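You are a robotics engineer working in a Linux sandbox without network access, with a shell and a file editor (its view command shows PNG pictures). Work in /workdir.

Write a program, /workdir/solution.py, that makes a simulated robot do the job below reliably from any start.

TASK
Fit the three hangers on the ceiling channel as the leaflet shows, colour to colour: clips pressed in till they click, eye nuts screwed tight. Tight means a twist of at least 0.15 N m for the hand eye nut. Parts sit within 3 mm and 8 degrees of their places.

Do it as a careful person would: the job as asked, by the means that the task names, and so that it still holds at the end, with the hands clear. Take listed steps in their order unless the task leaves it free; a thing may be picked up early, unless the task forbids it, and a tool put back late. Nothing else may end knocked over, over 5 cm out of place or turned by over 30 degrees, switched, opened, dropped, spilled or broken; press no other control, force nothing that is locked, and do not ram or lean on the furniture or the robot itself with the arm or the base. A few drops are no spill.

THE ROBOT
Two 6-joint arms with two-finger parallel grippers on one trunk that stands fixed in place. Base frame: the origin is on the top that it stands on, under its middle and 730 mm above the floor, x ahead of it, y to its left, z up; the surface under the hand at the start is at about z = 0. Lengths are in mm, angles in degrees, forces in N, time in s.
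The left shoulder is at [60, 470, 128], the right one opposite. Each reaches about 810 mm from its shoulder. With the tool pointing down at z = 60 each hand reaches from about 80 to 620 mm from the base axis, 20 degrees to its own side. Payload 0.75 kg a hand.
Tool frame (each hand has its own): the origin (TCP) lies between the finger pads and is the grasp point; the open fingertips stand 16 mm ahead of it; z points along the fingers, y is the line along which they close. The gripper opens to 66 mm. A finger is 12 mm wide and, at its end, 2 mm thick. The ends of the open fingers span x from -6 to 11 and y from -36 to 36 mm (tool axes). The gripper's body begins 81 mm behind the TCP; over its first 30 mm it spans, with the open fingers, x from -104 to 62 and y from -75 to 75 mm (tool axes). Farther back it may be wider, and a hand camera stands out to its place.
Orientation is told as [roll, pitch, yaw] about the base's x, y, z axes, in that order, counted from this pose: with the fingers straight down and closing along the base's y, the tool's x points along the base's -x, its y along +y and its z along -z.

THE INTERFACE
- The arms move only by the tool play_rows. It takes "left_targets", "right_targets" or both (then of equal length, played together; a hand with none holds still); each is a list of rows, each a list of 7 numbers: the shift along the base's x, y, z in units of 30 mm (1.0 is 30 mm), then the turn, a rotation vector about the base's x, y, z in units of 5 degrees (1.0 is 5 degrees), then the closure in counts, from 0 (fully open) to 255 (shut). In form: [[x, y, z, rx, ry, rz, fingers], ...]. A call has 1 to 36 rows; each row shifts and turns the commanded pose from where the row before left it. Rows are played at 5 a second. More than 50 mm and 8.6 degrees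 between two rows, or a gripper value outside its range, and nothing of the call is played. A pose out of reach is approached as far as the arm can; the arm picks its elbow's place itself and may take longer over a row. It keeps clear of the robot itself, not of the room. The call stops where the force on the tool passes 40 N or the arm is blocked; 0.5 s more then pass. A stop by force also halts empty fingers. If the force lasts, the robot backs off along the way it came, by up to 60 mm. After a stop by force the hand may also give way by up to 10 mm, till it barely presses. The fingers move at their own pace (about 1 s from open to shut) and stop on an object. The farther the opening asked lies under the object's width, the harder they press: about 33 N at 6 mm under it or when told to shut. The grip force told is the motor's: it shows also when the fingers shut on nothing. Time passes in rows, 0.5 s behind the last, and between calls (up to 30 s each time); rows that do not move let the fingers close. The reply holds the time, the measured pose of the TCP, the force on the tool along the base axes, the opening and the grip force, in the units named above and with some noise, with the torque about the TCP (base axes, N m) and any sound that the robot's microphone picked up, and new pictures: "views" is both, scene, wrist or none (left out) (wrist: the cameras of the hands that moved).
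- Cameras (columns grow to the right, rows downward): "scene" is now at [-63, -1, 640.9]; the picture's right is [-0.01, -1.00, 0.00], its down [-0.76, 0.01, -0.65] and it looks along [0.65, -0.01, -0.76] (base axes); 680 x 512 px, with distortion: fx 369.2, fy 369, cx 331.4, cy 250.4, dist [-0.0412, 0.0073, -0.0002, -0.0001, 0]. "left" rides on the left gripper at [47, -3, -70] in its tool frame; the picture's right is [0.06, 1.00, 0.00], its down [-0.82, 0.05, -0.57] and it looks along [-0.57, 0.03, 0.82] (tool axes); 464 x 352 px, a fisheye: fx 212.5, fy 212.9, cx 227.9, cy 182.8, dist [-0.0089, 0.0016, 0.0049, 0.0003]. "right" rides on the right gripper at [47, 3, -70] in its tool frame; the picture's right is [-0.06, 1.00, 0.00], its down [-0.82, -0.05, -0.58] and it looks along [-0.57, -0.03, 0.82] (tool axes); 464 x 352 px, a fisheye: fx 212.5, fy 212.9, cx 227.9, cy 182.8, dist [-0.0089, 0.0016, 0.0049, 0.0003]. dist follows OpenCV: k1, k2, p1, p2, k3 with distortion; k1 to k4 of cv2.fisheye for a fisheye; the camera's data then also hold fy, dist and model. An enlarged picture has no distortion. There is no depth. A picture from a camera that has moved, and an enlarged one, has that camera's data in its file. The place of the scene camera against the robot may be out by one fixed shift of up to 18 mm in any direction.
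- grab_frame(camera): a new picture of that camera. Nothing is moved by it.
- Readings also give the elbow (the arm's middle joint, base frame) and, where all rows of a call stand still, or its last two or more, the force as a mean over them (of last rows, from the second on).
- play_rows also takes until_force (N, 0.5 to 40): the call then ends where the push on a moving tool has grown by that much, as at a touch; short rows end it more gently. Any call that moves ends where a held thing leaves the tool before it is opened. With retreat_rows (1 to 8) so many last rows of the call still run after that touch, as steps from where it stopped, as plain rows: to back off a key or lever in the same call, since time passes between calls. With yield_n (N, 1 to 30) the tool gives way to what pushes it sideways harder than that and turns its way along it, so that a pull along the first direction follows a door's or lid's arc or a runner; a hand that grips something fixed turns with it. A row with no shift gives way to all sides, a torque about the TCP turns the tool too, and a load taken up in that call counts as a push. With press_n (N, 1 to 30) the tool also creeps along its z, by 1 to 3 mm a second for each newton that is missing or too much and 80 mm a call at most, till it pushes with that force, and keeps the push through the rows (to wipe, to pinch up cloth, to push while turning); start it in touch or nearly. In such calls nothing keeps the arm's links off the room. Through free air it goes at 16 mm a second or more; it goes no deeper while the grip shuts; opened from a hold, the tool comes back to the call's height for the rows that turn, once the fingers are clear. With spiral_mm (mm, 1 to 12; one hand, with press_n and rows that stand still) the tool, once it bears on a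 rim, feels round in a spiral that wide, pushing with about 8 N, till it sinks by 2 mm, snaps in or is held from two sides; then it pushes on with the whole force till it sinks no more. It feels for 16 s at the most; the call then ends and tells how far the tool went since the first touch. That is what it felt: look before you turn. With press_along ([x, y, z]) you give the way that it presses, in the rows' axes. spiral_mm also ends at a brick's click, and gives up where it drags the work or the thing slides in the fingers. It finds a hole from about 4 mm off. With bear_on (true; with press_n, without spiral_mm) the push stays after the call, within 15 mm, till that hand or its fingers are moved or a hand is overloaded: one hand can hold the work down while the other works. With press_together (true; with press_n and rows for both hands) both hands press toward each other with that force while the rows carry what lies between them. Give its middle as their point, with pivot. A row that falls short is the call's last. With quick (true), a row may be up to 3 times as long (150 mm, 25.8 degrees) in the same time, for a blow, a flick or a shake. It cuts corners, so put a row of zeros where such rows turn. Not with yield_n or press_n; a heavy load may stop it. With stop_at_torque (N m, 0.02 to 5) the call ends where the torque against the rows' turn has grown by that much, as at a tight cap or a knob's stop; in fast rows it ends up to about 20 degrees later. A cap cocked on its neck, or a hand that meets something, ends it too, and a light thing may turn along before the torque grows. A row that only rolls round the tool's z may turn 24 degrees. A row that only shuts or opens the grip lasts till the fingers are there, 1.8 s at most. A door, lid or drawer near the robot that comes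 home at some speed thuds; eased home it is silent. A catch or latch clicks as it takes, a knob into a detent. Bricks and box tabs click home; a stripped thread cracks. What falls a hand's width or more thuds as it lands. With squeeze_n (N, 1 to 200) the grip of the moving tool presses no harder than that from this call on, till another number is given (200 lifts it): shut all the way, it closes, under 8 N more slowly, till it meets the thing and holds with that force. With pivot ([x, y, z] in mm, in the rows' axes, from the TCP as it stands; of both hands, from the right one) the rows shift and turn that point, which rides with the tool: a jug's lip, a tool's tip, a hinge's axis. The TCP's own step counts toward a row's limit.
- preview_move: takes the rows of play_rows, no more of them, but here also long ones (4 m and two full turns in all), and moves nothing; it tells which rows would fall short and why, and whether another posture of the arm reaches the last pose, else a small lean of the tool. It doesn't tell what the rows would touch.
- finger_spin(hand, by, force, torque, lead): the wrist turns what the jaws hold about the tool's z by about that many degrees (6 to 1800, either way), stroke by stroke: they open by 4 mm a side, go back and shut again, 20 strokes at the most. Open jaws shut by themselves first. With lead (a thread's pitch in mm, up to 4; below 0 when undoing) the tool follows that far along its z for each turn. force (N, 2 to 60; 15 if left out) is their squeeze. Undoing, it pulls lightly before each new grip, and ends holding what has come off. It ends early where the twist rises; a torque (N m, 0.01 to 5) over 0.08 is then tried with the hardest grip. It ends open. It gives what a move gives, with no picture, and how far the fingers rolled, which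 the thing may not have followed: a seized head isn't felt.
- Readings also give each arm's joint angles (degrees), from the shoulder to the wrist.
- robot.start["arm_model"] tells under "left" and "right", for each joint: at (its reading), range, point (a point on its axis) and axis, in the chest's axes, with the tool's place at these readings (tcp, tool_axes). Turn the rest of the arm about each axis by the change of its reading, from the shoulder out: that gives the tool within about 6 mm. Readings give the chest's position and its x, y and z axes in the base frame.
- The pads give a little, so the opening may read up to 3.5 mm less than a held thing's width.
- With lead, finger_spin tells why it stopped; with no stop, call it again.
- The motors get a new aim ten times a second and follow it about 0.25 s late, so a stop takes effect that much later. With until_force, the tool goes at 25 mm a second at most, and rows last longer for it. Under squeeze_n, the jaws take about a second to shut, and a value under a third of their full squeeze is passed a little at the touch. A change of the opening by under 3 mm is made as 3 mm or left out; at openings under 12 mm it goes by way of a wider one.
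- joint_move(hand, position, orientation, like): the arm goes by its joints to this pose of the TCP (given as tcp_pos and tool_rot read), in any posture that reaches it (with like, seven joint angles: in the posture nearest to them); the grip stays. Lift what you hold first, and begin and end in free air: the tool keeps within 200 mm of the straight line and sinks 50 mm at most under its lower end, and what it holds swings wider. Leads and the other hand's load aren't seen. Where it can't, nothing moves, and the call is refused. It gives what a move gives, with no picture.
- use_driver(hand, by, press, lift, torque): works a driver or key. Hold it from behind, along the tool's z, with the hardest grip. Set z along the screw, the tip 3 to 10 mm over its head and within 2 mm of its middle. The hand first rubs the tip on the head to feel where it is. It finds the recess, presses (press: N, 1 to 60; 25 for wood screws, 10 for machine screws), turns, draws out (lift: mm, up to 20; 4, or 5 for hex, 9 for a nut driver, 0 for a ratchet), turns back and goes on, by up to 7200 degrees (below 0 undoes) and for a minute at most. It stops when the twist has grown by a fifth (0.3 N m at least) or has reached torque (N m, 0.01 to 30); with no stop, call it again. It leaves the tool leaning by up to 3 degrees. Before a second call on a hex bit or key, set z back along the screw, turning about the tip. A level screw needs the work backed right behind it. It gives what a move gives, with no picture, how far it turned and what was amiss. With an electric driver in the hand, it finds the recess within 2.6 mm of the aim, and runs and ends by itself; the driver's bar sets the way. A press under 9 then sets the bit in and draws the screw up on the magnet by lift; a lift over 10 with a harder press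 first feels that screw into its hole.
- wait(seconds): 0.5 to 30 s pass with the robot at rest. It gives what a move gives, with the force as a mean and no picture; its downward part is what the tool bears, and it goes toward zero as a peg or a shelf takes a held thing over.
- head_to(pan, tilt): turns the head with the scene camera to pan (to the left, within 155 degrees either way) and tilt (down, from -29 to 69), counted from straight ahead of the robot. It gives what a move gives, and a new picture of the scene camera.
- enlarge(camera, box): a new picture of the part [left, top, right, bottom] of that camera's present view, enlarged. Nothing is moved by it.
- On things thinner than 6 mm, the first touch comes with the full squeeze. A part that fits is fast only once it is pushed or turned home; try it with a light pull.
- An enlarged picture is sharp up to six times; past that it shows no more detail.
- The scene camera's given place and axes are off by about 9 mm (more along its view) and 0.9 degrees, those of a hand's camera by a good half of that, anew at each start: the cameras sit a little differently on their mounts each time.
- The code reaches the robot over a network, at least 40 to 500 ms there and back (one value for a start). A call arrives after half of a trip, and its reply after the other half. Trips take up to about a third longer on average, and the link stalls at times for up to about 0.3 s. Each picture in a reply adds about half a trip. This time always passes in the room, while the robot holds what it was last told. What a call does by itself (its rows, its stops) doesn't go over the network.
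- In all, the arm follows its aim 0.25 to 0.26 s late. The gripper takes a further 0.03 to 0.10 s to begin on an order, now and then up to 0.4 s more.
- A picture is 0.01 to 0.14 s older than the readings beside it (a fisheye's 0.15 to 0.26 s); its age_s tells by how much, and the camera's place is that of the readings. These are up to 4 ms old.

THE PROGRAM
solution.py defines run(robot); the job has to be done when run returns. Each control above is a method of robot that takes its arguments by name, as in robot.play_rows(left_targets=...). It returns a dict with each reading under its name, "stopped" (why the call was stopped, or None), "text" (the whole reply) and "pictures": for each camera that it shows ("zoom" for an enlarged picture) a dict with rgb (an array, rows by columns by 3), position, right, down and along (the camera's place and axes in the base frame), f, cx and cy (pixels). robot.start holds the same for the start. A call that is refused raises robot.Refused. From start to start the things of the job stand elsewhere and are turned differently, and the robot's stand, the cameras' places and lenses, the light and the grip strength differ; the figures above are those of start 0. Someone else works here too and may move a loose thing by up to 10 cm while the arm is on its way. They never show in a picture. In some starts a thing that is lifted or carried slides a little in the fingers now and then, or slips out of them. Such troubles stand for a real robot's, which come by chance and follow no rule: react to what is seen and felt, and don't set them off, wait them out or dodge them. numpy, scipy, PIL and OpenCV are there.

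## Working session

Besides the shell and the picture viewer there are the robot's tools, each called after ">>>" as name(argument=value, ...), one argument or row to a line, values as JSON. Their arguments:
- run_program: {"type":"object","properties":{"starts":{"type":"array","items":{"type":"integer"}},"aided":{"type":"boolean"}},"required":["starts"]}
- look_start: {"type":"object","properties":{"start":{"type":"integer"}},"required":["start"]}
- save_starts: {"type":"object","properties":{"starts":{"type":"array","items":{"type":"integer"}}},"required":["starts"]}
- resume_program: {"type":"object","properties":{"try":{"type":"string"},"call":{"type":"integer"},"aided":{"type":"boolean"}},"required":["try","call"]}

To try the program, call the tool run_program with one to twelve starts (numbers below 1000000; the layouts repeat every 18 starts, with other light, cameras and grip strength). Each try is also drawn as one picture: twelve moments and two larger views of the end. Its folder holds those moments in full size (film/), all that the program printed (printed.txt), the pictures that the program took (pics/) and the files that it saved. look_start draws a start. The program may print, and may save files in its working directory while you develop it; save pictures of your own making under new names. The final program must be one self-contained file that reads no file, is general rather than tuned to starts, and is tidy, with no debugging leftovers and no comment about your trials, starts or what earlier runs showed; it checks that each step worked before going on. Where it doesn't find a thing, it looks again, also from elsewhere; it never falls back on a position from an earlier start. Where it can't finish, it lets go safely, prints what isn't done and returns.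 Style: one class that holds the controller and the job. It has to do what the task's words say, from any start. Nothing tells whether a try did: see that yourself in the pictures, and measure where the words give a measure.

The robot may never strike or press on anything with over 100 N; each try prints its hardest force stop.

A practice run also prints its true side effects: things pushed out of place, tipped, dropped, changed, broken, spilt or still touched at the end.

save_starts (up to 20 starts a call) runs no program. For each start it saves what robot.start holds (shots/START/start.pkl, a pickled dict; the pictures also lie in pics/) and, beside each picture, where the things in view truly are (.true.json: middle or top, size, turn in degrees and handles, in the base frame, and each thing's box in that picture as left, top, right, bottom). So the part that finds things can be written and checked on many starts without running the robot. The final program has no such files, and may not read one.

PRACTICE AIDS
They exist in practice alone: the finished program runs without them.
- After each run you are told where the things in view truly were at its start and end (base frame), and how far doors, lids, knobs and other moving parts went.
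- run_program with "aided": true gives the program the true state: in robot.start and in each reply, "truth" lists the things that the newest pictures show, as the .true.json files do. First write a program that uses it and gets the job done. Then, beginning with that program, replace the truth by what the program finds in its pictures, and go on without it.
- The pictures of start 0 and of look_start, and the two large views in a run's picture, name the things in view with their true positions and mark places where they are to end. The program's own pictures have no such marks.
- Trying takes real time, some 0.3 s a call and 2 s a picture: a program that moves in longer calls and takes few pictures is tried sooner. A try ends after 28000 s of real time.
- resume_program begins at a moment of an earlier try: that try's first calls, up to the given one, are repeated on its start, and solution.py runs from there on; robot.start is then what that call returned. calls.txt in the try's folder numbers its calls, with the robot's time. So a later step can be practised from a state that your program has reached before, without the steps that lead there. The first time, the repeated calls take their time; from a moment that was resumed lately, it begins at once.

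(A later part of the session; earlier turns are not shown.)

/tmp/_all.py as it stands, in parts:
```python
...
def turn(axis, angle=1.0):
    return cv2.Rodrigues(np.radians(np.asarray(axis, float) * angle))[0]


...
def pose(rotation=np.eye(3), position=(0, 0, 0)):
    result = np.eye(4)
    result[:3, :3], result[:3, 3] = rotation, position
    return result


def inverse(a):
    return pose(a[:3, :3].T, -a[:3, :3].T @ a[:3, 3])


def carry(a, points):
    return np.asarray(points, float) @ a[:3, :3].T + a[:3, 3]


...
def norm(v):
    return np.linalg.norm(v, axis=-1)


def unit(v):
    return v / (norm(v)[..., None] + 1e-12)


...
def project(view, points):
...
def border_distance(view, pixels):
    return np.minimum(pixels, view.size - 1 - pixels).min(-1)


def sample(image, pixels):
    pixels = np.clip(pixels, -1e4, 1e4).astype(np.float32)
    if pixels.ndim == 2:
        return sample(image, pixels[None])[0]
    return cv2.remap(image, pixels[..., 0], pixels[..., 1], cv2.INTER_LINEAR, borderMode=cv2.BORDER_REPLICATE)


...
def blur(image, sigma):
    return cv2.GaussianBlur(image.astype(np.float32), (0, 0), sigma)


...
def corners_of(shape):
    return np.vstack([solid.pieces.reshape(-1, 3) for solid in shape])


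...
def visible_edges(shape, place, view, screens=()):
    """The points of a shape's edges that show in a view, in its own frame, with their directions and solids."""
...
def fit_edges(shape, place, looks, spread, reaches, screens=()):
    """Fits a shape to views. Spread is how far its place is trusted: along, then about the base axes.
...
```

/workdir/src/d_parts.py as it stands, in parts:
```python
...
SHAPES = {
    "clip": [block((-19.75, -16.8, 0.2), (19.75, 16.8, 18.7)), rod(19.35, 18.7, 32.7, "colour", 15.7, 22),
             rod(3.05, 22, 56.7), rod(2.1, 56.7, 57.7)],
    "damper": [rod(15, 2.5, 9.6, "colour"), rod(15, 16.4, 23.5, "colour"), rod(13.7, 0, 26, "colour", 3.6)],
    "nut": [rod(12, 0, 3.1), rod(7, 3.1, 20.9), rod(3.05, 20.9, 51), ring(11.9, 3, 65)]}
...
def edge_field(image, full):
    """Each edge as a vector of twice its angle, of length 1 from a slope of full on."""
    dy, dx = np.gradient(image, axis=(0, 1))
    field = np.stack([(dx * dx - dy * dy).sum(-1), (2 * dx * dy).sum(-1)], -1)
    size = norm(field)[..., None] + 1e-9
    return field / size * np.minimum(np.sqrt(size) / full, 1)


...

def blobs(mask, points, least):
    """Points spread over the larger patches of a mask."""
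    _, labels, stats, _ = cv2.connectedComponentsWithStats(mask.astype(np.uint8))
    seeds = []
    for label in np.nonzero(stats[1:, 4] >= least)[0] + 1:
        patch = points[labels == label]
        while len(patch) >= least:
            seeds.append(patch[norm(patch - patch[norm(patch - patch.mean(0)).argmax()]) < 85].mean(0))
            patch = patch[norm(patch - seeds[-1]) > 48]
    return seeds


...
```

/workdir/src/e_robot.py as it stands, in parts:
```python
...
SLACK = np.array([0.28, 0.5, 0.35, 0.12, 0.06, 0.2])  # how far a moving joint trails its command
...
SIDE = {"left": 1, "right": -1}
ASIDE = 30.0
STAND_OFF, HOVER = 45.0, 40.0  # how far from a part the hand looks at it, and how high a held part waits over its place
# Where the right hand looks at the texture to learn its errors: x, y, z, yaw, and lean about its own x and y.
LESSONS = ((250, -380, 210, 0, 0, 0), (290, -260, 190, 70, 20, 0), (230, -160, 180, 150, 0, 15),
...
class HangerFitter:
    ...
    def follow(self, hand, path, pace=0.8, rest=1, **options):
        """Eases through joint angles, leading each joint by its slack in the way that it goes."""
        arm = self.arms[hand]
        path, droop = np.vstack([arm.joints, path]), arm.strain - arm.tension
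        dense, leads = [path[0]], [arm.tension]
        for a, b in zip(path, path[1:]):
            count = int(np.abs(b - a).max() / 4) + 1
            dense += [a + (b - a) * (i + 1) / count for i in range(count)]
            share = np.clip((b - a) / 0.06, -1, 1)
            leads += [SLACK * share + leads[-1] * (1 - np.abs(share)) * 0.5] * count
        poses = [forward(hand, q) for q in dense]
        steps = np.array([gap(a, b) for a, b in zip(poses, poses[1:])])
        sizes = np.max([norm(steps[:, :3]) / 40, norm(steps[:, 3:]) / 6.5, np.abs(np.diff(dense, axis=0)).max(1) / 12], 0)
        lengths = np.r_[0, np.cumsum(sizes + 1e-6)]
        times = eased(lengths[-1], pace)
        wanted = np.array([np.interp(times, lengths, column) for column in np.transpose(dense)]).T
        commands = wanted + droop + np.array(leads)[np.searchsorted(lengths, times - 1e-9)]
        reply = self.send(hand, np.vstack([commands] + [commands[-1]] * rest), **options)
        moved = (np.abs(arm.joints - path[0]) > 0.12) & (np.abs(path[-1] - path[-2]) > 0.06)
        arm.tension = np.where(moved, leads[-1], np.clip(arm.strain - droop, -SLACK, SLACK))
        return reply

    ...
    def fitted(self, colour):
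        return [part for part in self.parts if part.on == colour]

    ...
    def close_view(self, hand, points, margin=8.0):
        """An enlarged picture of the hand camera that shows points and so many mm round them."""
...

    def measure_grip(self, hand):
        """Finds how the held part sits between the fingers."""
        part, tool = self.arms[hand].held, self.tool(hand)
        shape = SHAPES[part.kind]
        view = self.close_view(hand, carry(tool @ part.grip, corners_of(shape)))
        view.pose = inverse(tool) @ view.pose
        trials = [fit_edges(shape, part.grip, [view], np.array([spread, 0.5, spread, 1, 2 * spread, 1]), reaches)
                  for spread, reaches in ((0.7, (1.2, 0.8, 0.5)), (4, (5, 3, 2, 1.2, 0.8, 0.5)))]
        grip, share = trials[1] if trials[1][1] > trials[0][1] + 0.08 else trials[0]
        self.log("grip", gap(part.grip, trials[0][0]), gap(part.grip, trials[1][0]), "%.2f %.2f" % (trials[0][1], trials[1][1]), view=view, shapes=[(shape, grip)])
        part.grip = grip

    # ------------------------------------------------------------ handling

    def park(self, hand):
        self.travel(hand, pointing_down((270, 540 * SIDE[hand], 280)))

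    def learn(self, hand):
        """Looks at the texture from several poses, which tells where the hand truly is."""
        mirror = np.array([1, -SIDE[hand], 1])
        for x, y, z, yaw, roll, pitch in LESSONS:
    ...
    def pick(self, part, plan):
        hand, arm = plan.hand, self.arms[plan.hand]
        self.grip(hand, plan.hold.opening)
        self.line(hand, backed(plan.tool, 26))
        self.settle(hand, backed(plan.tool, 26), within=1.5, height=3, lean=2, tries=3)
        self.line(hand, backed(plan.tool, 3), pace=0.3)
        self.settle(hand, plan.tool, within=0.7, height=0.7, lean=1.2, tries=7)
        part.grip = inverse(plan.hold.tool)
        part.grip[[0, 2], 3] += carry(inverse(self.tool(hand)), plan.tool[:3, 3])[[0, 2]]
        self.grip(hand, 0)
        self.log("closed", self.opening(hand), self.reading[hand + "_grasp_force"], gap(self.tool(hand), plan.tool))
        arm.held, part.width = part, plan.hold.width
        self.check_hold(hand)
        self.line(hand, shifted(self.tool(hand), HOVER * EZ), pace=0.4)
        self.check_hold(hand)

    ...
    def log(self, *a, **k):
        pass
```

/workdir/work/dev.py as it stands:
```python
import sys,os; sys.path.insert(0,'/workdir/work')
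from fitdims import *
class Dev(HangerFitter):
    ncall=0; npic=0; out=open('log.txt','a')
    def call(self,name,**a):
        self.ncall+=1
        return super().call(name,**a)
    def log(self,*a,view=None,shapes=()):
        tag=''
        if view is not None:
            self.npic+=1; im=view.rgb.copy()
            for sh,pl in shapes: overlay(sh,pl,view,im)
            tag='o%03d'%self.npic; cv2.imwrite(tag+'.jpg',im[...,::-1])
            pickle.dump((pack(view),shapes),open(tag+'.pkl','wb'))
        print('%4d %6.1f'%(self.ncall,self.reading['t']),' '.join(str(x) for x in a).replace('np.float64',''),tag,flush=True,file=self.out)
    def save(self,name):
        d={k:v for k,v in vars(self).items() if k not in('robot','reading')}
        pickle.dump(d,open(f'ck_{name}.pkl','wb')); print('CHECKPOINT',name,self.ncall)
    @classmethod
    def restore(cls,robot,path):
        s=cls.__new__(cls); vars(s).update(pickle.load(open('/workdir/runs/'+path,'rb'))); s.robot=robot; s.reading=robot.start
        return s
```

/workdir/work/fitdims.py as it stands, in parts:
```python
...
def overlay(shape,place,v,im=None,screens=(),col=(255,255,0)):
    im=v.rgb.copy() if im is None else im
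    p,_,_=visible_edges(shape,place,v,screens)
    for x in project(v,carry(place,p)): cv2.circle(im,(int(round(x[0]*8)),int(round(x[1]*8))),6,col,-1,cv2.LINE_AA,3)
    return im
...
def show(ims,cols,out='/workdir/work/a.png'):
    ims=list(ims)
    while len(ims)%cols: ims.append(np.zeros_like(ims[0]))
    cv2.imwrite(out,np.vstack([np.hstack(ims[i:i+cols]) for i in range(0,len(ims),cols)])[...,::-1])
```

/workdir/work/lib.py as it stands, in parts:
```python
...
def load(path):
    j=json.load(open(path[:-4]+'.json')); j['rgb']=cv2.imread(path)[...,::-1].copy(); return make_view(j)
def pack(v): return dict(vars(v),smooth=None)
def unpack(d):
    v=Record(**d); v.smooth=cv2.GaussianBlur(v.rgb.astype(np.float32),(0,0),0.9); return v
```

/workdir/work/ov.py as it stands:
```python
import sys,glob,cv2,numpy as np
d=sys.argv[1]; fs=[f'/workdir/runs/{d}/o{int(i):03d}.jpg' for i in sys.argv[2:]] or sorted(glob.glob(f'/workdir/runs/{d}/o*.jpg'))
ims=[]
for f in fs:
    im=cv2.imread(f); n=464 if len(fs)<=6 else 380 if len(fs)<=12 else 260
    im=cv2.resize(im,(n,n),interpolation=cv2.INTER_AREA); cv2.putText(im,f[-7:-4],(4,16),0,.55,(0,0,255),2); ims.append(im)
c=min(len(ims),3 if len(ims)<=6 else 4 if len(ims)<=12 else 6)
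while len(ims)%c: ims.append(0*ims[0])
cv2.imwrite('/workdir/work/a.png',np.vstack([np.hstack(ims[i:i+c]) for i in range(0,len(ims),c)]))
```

>>> resume_program(
  try="017_start0",
  call=194,
)

```text
start 0: the program crashed; ended at 328 s after 1 calls; force stops 0; side effects: none; picture: runs/018_start0/film.png
truly, at the start (base frame, mm): rubber damper middle [464.0, -3.0, 28.0], turned -147.0 degrees; rubber damper middle [481.0, -89.0, 28.0], turned 97.0 degrees; rubber damper middle [469.0, -243.0, 28.0], turned 107.0 degrees; hanger clip middle [192.0, 176.0, 36.0], turned 179.0 degrees; hand eye nut middle [226.0, -336.0, 22.0], turned -23.0 degrees; hanger clip middle [402.0, 357.0, 29.0], turned -5.0 degrees; hand eye nut middle [376.0, -440.0, 22.0], turned -175.0 degrees; hanger clip middle [431.0, 144.0, 36.0], turned 39.0 degrees; hand eye nut middle [343.0, -349.0, 22.0], turned -113.0 degrees; orange work t-shirt middle [542.0, 449.0, 44.0], its own corners (two of the hem, then the upper outer ends) [[550.0, 355.0, 4.0], [523.0, 459.0, 2.0], [671.0, 368.0, 12.0], [483.0, 380.0, 1.0]], the middle of its top edge [574.0, 559.0, 4.0], 12% lying open; ceiling channel middle [278.0, -93.0, 24.0], turned -90.0 degrees; hanger kit board middle [348.0, -93.0, 14.0], turned -90.0 degrees
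truly, at the end (base frame, mm): rubber damper middle [277.0, 17.0, 52.0], turned -149.0 degrees; rubber damper middle [481.0, -89.0, 28.0], turned 97.0 degrees; rubber damper middle [469.0, -243.0, 28.0], turned 107.0 degrees; hanger clip middle [278.0, 18.0, 46.0], turned 90.0 degrees; hand eye nut middle [226.0, -336.0, 22.0], turned -23.0 degrees; hanger clip middle [402.0, 357.0, 29.0], turned -5.0 degrees; hand eye nut middle [376.0, -440.0, 22.0], turned -175.0 degrees; hanger clip middle [431.0, 144.0, 36.0], turned 39.0 degrees; hand eye nut middle [343.0, -349.0, 22.0], turned -113.0 degrees; ceiling channel middle [278.0, -92.0, 24.0], turned -90.0 degrees; hanger kit board middle [348.0, -93.0, 14.0], turned -90.0 degrees; orange work t-shirt middle [542.0, 449.0, 44.0], its own corners (two of the hem, then the upper outer ends) [[550.0, 355.0, 4.0], [523.0, 459.0, 2.0], [671.0, 368.0, 12.0], [483.0, 380.0, 1.0]], the middle of its top edge [574.0, 559.0, 4.0], 12% lying open
Traceback (most recent call last):
  File "solution.py", line 6, in run
    goal=s.enter(h,p.goal@pose(turn(EZ,j6+160)),'green',1)
  File "/tmp/_all.py", line 1495, in enter
    part, goal = self.arms[hand].held, self.aim(hand, goal, colour)
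                                       ~~~~~~~~^^^^^^^^^^^^^^^^^^^^
  File "/tmp/_all.py", line 1478, in aim
    self.bring(hand, shifted(goal, entry + 22 * EZ + aside))
    ~~~~~~~~~~^^^^^^^^^^^^^^^^^^^^^^^^^^^^^^^^^^^^^^^^^^^^^^
  File "/tmp/_all.py", line 1409, in bring
    self.check_hold(hand)
    ~~~~~~~~~~~~~~~^^^^^^
  File "/tmp/_all.py", line 1403, in check_hold
    raise Setback(f"the {part.kind} is not between the fingers as it should be")
lib.Setback: the nut is not between the fingers as it should be
```

```bash
cd /workdir; tail -3 runs/017_start0/calls.txt; head -2 runs/017_start0/calls.txt; ls runs | tail -2
```

```text
254 421.7 s play_rows
255 423.1 s play_rows
256 425.2 s play_rows
1 2.8 s play_rows
2 5.7 s play_rows
017_start0
018_start0
```

>>> resume_program(
  try="017_start0",
  call=256,
)

```text
start 0: the program ran to its end; ended at 471 s after 43 calls; force stops 0; side effects: hg eye green is still touched; picture: runs/019_start0/film.png
truly, at the start (base frame, mm): rubber damper middle [464.0, -3.0, 28.0], turned -147.0 degrees; rubber damper middle [481.0, -89.0, 28.0], turned 97.0 degrees; rubber damper middle [469.0, -243.0, 28.0], turned 107.0 degrees; hanger clip middle [192.0, 176.0, 36.0], turned 179.0 degrees; hand eye nut middle [226.0, -336.0, 22.0], turned -23.0 degrees; hanger clip middle [402.0, 357.0, 29.0], turned -5.0 degrees; hand eye nut middle [376.0, -440.0, 22.0], turned -175.0 degrees; hanger clip middle [431.0, 144.0, 36.0], turned 39.0 degrees; hand eye nut middle [343.0, -349.0, 22.0], turned -113.0 degrees; orange work t-shirt middle [542.0, 449.0, 44.0], its own corners (two of the hem, then the upper outer ends) [[550.0, 355.0, 4.0], [523.0, 459.0, 2.0], [671.0, 368.0, 12.0], [483.0, 380.0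, 1.0]], the middle of its top edge [574.0, 559.0, 4.0], 12% lying open; ceiling channel middle [278.0, -93.0, 24.0], turned -90.0 degrees; hanger kit board middle [348.0, -93.0, 14.0], turned -90.0 degrees
truly, at the end (base frame, mm): rubber damper middle [277.0, 17.0, 52.0], turned -149.0 degrees; rubber damper middle [481.0, -89.0, 28.0], turned 97.0 degrees; rubber damper middle [469.0, -243.0, 28.0], turned 107.0 degrees; hanger clip middle [277.0, 17.0, 46.0], turned 90.0 degrees; hand eye nut middle [277.0, 19.0, 115.0], turned -40.0 degrees; hanger clip middle [402.0, 357.0, 29.0], turned -5.0 degrees; hand eye nut middle [376.0, -440.0, 22.0], turned -175.0 degrees; hanger clip middle [431.0, 144.0, 36.0], turned 39.0 degrees; hand eye nut middle [343.0, -349.0, 22.0], turned -113.0 degrees; ceiling channel middle [277.0, -93.0, 24.0], turned -90.0 degrees; hanger kit board middle [348.0, -93.0, 14.0], turned -90.0 degrees; hanger leaflet middle [620.0, -93.0, 133.0], turned -90.0 degrees
CHECKPOINT on 277
CHECKPOINT turned 295
```

```bash
cd /workdir/runs/019_start0; grep -v "   \[ *-\?[0-9]" log.txt | cut -c1-220; python3 /workdir/work/ov.py 019_start0
```

```text
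 256  425.6   travel left 1 3.9 [18 18] [ -63.15   24.39   58.77    0.3    97.36 -158.9 ] 
 258  430.5 sight left [-0.52 -0.35  0.38 -0.   -0.03 -0.05] [-0.38 -0.27  0.29  0.01 -0.03 -0.04] 
 259  430.5 grip [ 0.02  0.5   0.11 -0.01 -0.09 -0.11] [-2.32  0.18  3.75 -0.04 -2.58  0.08] 0.24 0.21 o017
 260  430.5 aim [-0.27 -0.35 -0.21  0.03  0.03  0.13] 0.3 o018
 264  437.5   settled 2 [ 0.41  0.18 -1.31 -0.06 -0.08 -0.08] 
 264  437.5   lower [-0.41 -0.18 15.01  0.06  0.08  0.08] [0.3, -1.7, -1.0] [-0.   -3.81  3.57 -0.16 -3.81  0.49]  
 265  438.3   lower [ 0.85 -2.11 13.61 -0.41 -0.18 -0.12] [1.9, -3.8, 1.1] [ 0.01 -3.43  3.58 -0.06 -3.26  0.41]  
 266  439.2   lower [-0.39  1.7  14.51  0.47  0.03 -0.13] [-0.8, 1.8, -1.8] [ 0.07 -3.45  3.71 -0.26 -3.76 -0.11]  
 267  440.1   lower [ 0.77 -0.66 14.6  -0.11 -0.14 -0.13] [0.8, -0.7, -0.3] [ 0.01 -3.34  3.52 -0.43 -3.64 -0.32]  
 268  440.9   lower [ 0.17 -1.11 14.81 -0.23 -0.06 -0.02] [-0.7, 1.5, -1.3] [ 0.05 -3.29  3.45 -0.38 -3.27 -0.36]  
 269  441.8   lower [-0.62  0.41 15.01  0.06  0.08 -0.02] [-0.7, 0.1, -1.3] [ 0.06 -3.24  3.37 -0.08 -3.34 -0.2 ]  
 270  442.6   lower [ 1.38 -0.4  13.    0.01 -0.33  0.07] [2.4, -3.7, 1.1] [ 0.08 -3.36  3.92 -0.32 -3.37 -0.14]  
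 271  443.5   lower [-0.73  0.22 12.11  0.16  0.1  -0.02] [1.0, -1.8, 0.4] [ 0.08 -3.29  3.5  -0.48 -3.16 -0.05]  
 272  444.3   lower [-0.17  1.48 10.42  0.37  0.02 -0.02] [1.1, -2.1, 0.1] [ 0.03 -3.19  3.79 -0.29 -3.47 -0.25]  
 273  445.2   lower [-0.46  0.63  8.22  0.24  0.21 -0.02] [1.0, -2.4, 0.1] [ 0.   -3.26  3.3  -0.42 -3.36 -0.31]  
 274  446.0   lower [-0.31 -0.08  5.62  0.16  0.1  -0.02] [1.3, -3.7, 0.6] [ 0.08 -3.17  3.57 -0.29 -3.19 -0.18]  
 275  446.9   lower [-0.67  0.53  3.22  0.34  0.22 -0.02] [2.0, -2.8, 0.6] [ 0.06 -3.21  3.53 -0.1  -3.32 -0.22]  
 276  447.8   lower [-0.77  0.42  0.92  0.34  0.22 -0.02] [1.5, -3.5, 0.8] [ 0.07 -3.15  3.38 -0.01 -3.35 -0.19]  
 277  448.6   lower [ 1.35 -0.21  0.11  0.2  -0.2  -0.02] [1.0, -2.9, 1.0] [ 0.05 -3.16  3.58 -0.19 -3.36 -0.24]  
 278  448.6 on o019
 279  449.9   press 4 [267.88  26.87 176.71] [0.6, -3.4, 0.9]  
 280  451.0 spin -120 -121.10926528139011 [ 4.16  2.35 -6.67] [2.7, -3.2, 0.6] [-0.01, 0.06, 0.04] [-0.   -2.78  2.49 -0.93 -2.38  0.88] 5.0 None 
 281  452.2   press 4 [268.45  29.69 171.11] [0.3, 0.6, -1.5]  
 282  453.6 spin -80 -80.32528809419402 [  4.67   3.05 -13.16] [1.8, -3.8, 0.1] [0.02, 0.0, 0.02] [ 0.11 -2.24  1.25 -1.17 -1.2   0.81] 5.0 None 
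 283  454.6   press 4 [268.91  28.47 162.6 ] [1.9, -3.2, 0.4]  
 284  455.9 spin -40 -40.12596999857126 [  2.55   1.47 -18.57] [1.4, -4.3, 0.3] [0.02, 0.02, 0.03] [ 0.24 -1.45 -0.04 -0.9   0.19  0.91] 5.0 None 
 285  456.9   press 4 [267.02  27.76 158.41] [2.6, -2.6, 0.8]  
 286  458.0 spin 0 0.014058247068436091 [  0.86   0.51 -20.38] [1.3, -4.1, 0.8] [-0.05, -0.08, 0.05] [ 0.12 -0.84 -0.42 -0.43  0.63  0.59] 5.0 None 
 287  459.0   press 4 [265.49  27.18 158.62] [-0.5, -0.3, 0.4]  
 288  460.1 spin 40 39.429513993517176 [ -3.94   0.35 -20.38] [0.0, 0.7, 0.1] [-0.02, -0.01, 0.04] [ 0.01 -0.33 -0.4   0.49  0.24  0.68] 5.0 None 
 289  461.2   press 4 [262.23  27.58 158.52] [-2.9, 3.1, 1.7]  
 290  462.3 spin 80 79.55398174954472 [ -3.45   2.72 -20.47] [-0.7, 2.2, 1.9] [0.02, -0.06, 0.02] [-0.44 -0.21  0.5   0.87 -0.62  0.4 ] 5.0 None 
 291  463.3   press 4 [264.56  28.97 158.41] [1.0, -0.3, 8.2]  
 292  464.4 spin 120 119.48571196462393 [ -2.99   4.97 -20.44] [-0.2, 2.9, 5.3] [0.01, -0.07, 0.05] [-0.66 -0.87  2.28  0.89 -2.23  0.41] 5.0 None 
 293  465.4   press 4 [265.71  30.46 158.39] [0.7, -0.6, 7.3]  
 294  466.7 spin 160 159.46583306716897 [ -2.21   7.44 -20.91] [-0.7, 2.3, 4.0] [-0.08, -0.07, 0.06] [-0.6  -1.13  2.51  0.43 -2.59  0.55] 5.0 None 
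 295  467.7   press 4 [266.6   31.63 157.87] [0.3, -0.2, 8.6]  
 296  468.8   press 0 [266.19  32.12 157.97] [-1.3, 2.2, -0.7]  
 297  469.9   press -3 [265.71  31.21 158.07] [1.0, -0.7, 1.3]  
 298  470.9   press -5 [264.81  31.28 158.17] [-0.3, 0.2, -0.9]  
 299  470.9 on o020
```

View /workdir/work/a.png

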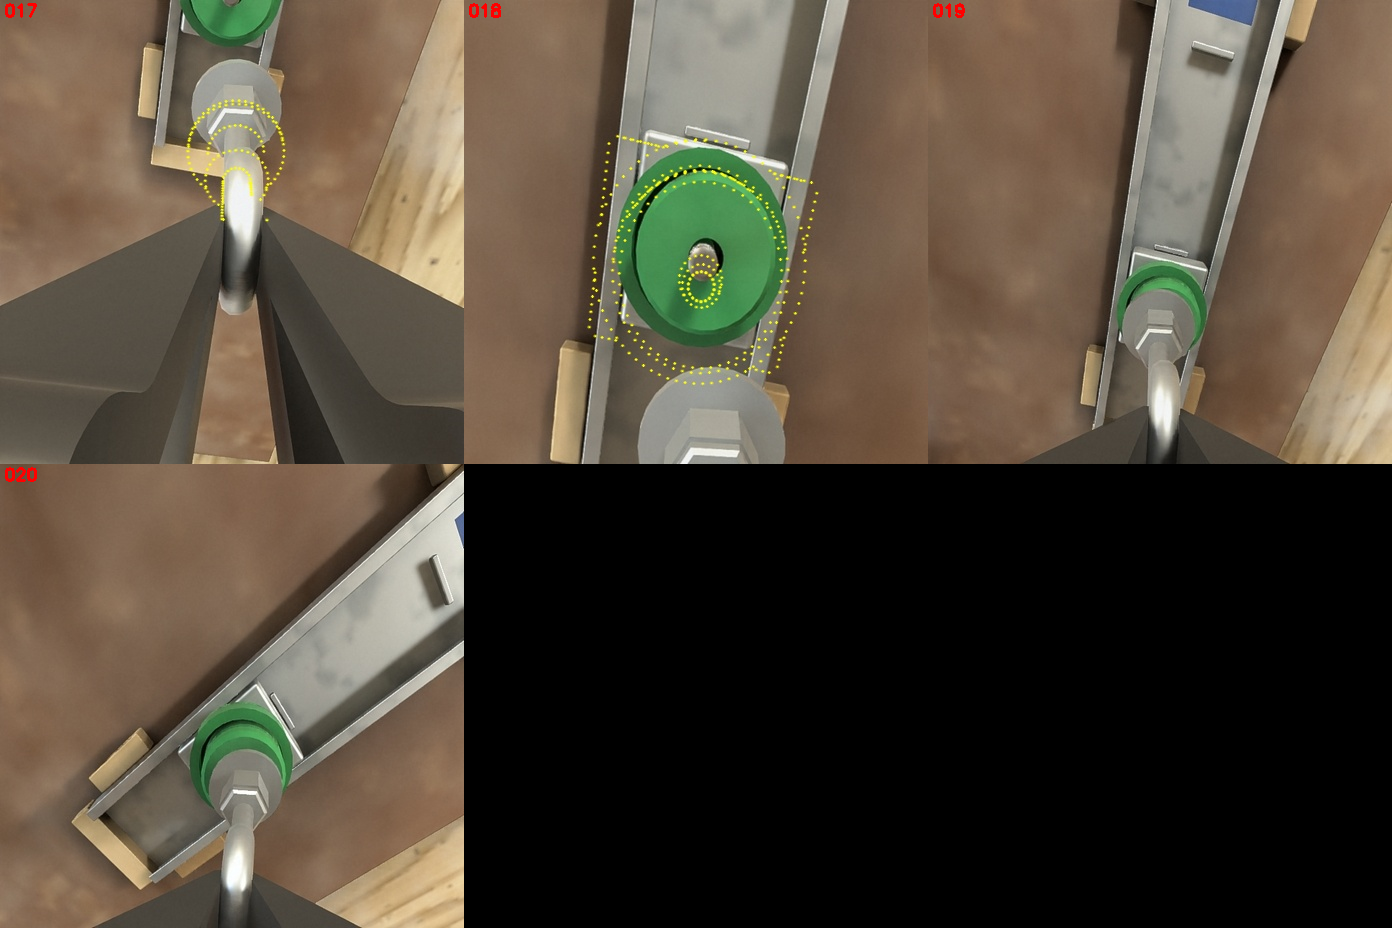

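```bash
cd /workdir/runs/019_start0; python3 - <<'E'
import cv2
im=cv2.imread('film.png'); print(im.shape); cv2.imwrite('/workdir/work/b.png',im[600:])
E
```

```text
(1000, 1280, 3)
```

```bash
cd /workdir; python3 - <<'E'
s=open('src/d_parts.py').read()
s=s.replace('''def blobs(''','''def likeliest(shape, places, view, count):
    """Of many places for a shape, those at which its edges run best along the edges of a picture."""
    points, along, _ = visible_edges(shape, places[0], Record(**{**vars(view), "hidden": None}))
    scale = view.focal[0] / norm(places[0][:3, 3] - view.pose[:3, 3])
    field = blur(edge_field(np.log(view.smooth + 12), 0.04) * (view.hidden == 0)[..., None], 0.7 * scale)

    def score(place):
        pixels = project(view, carry(place, points))
        x, y = unit(project(view, carry(place, points + 0.5 * along)) - pixels).T
        return np.sum(sample(field, pixels) * np.c_[y * y - x * x, -2 * x * y] * (border_distance(view, pixels) > 0)[:, None])

    return sorted(places, key=score)[-count:]


def find_grip(shape, grip, view):
    """How a part sits between the fingers, where it may have slid or swung; all in the tool's frame."""
    spread = np.array([1, 0.3, 1, 0.7, 1.5, 0.7])
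    stayed = fit_edges(shape, grip, [view], spread, (2, 1.2, 0.8, 0.5))
    if stayed[1] > 0.8:
        return stayed
    slides = product(range(-10, 11, 2), range(-8, 21, 3), range(-30, 31, 5))
    places = [grip] + [pose(turn(EY, swung), (x, 0, z)) @ grip for x, z, swung in slides]
    slid = max((fit_edges(shape, place, [view], 2 * spread, (2, 1.2, 0.8, 0.5))
                for place in likeliest(shape, places, view, 6)), key=lambda found: found[1])
    return slid if slid[1] > stayed[1] + 0.1 else stayed


def blobs(''')
open('src/d_parts.py','w').write(s)
s=open('src/e_robot.py').read()
a=s.index('    def measure_grip('); b=s.index('    # ------------------------------------------------------------ handling')
s=s[:a]+'''    def measure_grip(self, hand):
        """Finds how the held part sits between the fingers; tells whether it was found."""
        part, tool = self.arms[hand].held, self.tool(hand)
        shape = SHAPES[part.kind]
        view = self.close_view(hand, carry(tool @ part.grip, corners_of(shape)), 10)
        view.pose = inverse(tool) @ view.pose
        grip, share = find_grip(shape, part.grip, view)
        self.log("grip", part.kind, gap(part.grip, grip), "%.2f" % share, view=view, shapes=[(shape, grip), (shape[:0], part.grip)][:1], prior=part.grip)
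        if share > 0.45:
            part.grip = grip
        return share > 0.45

'''+s[b:]
s=s.replace("        return [part for part in self.parts if part.on == colour]","        return [part for kind in SHAPES for part in self.parts if (part.kind, part.on) == (kind, colour)]")
s=s.replace('''        path, droop = np.vstack([arm.joints, path]), arm.strain - arm.tension
''','''        path, arm.strain = np.vstack([arm.joints, path]), arm.tension
''').replace("commands = wanted + droop + np.array(leads)","commands = wanted + np.array(leads)").replace("arm.tension = np.where(moved, leads[-1], np.clip(arm.strain - droop, -SLACK, SLACK))","arm.tension = np.where(moved, leads[-1], np.clip(arm.strain, -SLACK, SLACK))")
s=s.replace("        self.grip(hand, 0)\n        self.log(\"closed\"","        self.grip(hand, 0, squeeze_n=SQUEEZE[part.kind])\n        self.log(\"closed\"")
s=s.replace("ASIDE = 30.0\n","ASIDE = 30.0\nSQUEEZE = {\"clip\": 200, \"damper\": 9, \"nut\": 200}\n")
open('src/e_robot.py','w').write(s)
s=open('work/dev.py').read()
s=s.replace("def log(self,*a,view=None,shapes=()):","def log(self,*a,view=None,shapes=(),**more):").replace("pickle.dump((pack(view),shapes),","pickle.dump((pack(view),shapes,more),")
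open('work/dev.py','w').write(s)
E
cat > work/t_grip.py <<'E'
from fitdims import *
ims=[]
for f,k in (('019_start0/o017','nut'),('017_start0/o015','nut'),('017_start0/o009','damper'),('017_start0/o007','damper')):
    v,sh,*_=pickle.load(open(f'/workdir/runs/{f}.pkl','rb')); v=unpack(v); g=sh[0][1]
    if k=='damper': g=pose(turn(EY,7),(3,0,7))@g
    t=time.time(); r,s=find_grip(SHAPES[k],g,v); print(f,gap(sh[0][1],r),s,time.time()-t)
    ims.append(overlay(SHAPES[k],r,v))
show(ims,4)
E
cd work; python3 t_grip.py
```

```text
019_start0/o017 [ 7.   -0.15 13.4   0.08  4.53 -0.24] 0.6858349 0.30545949935913086
017_start0/o015 [-0.04  0.1   0.12 -0.05 -0.07  0.12] 0.8265274 0.01784968376159668
017_start0/o009 [ -9.03   0.47  21.39  -0.23 -18.68  -0.06] 0.5573318 0.3167603015899658
017_start0/o007 [-0.01  0.03  0.02 -0.04  0.06  0.02] 0.70025027 0.3079683780670166
```

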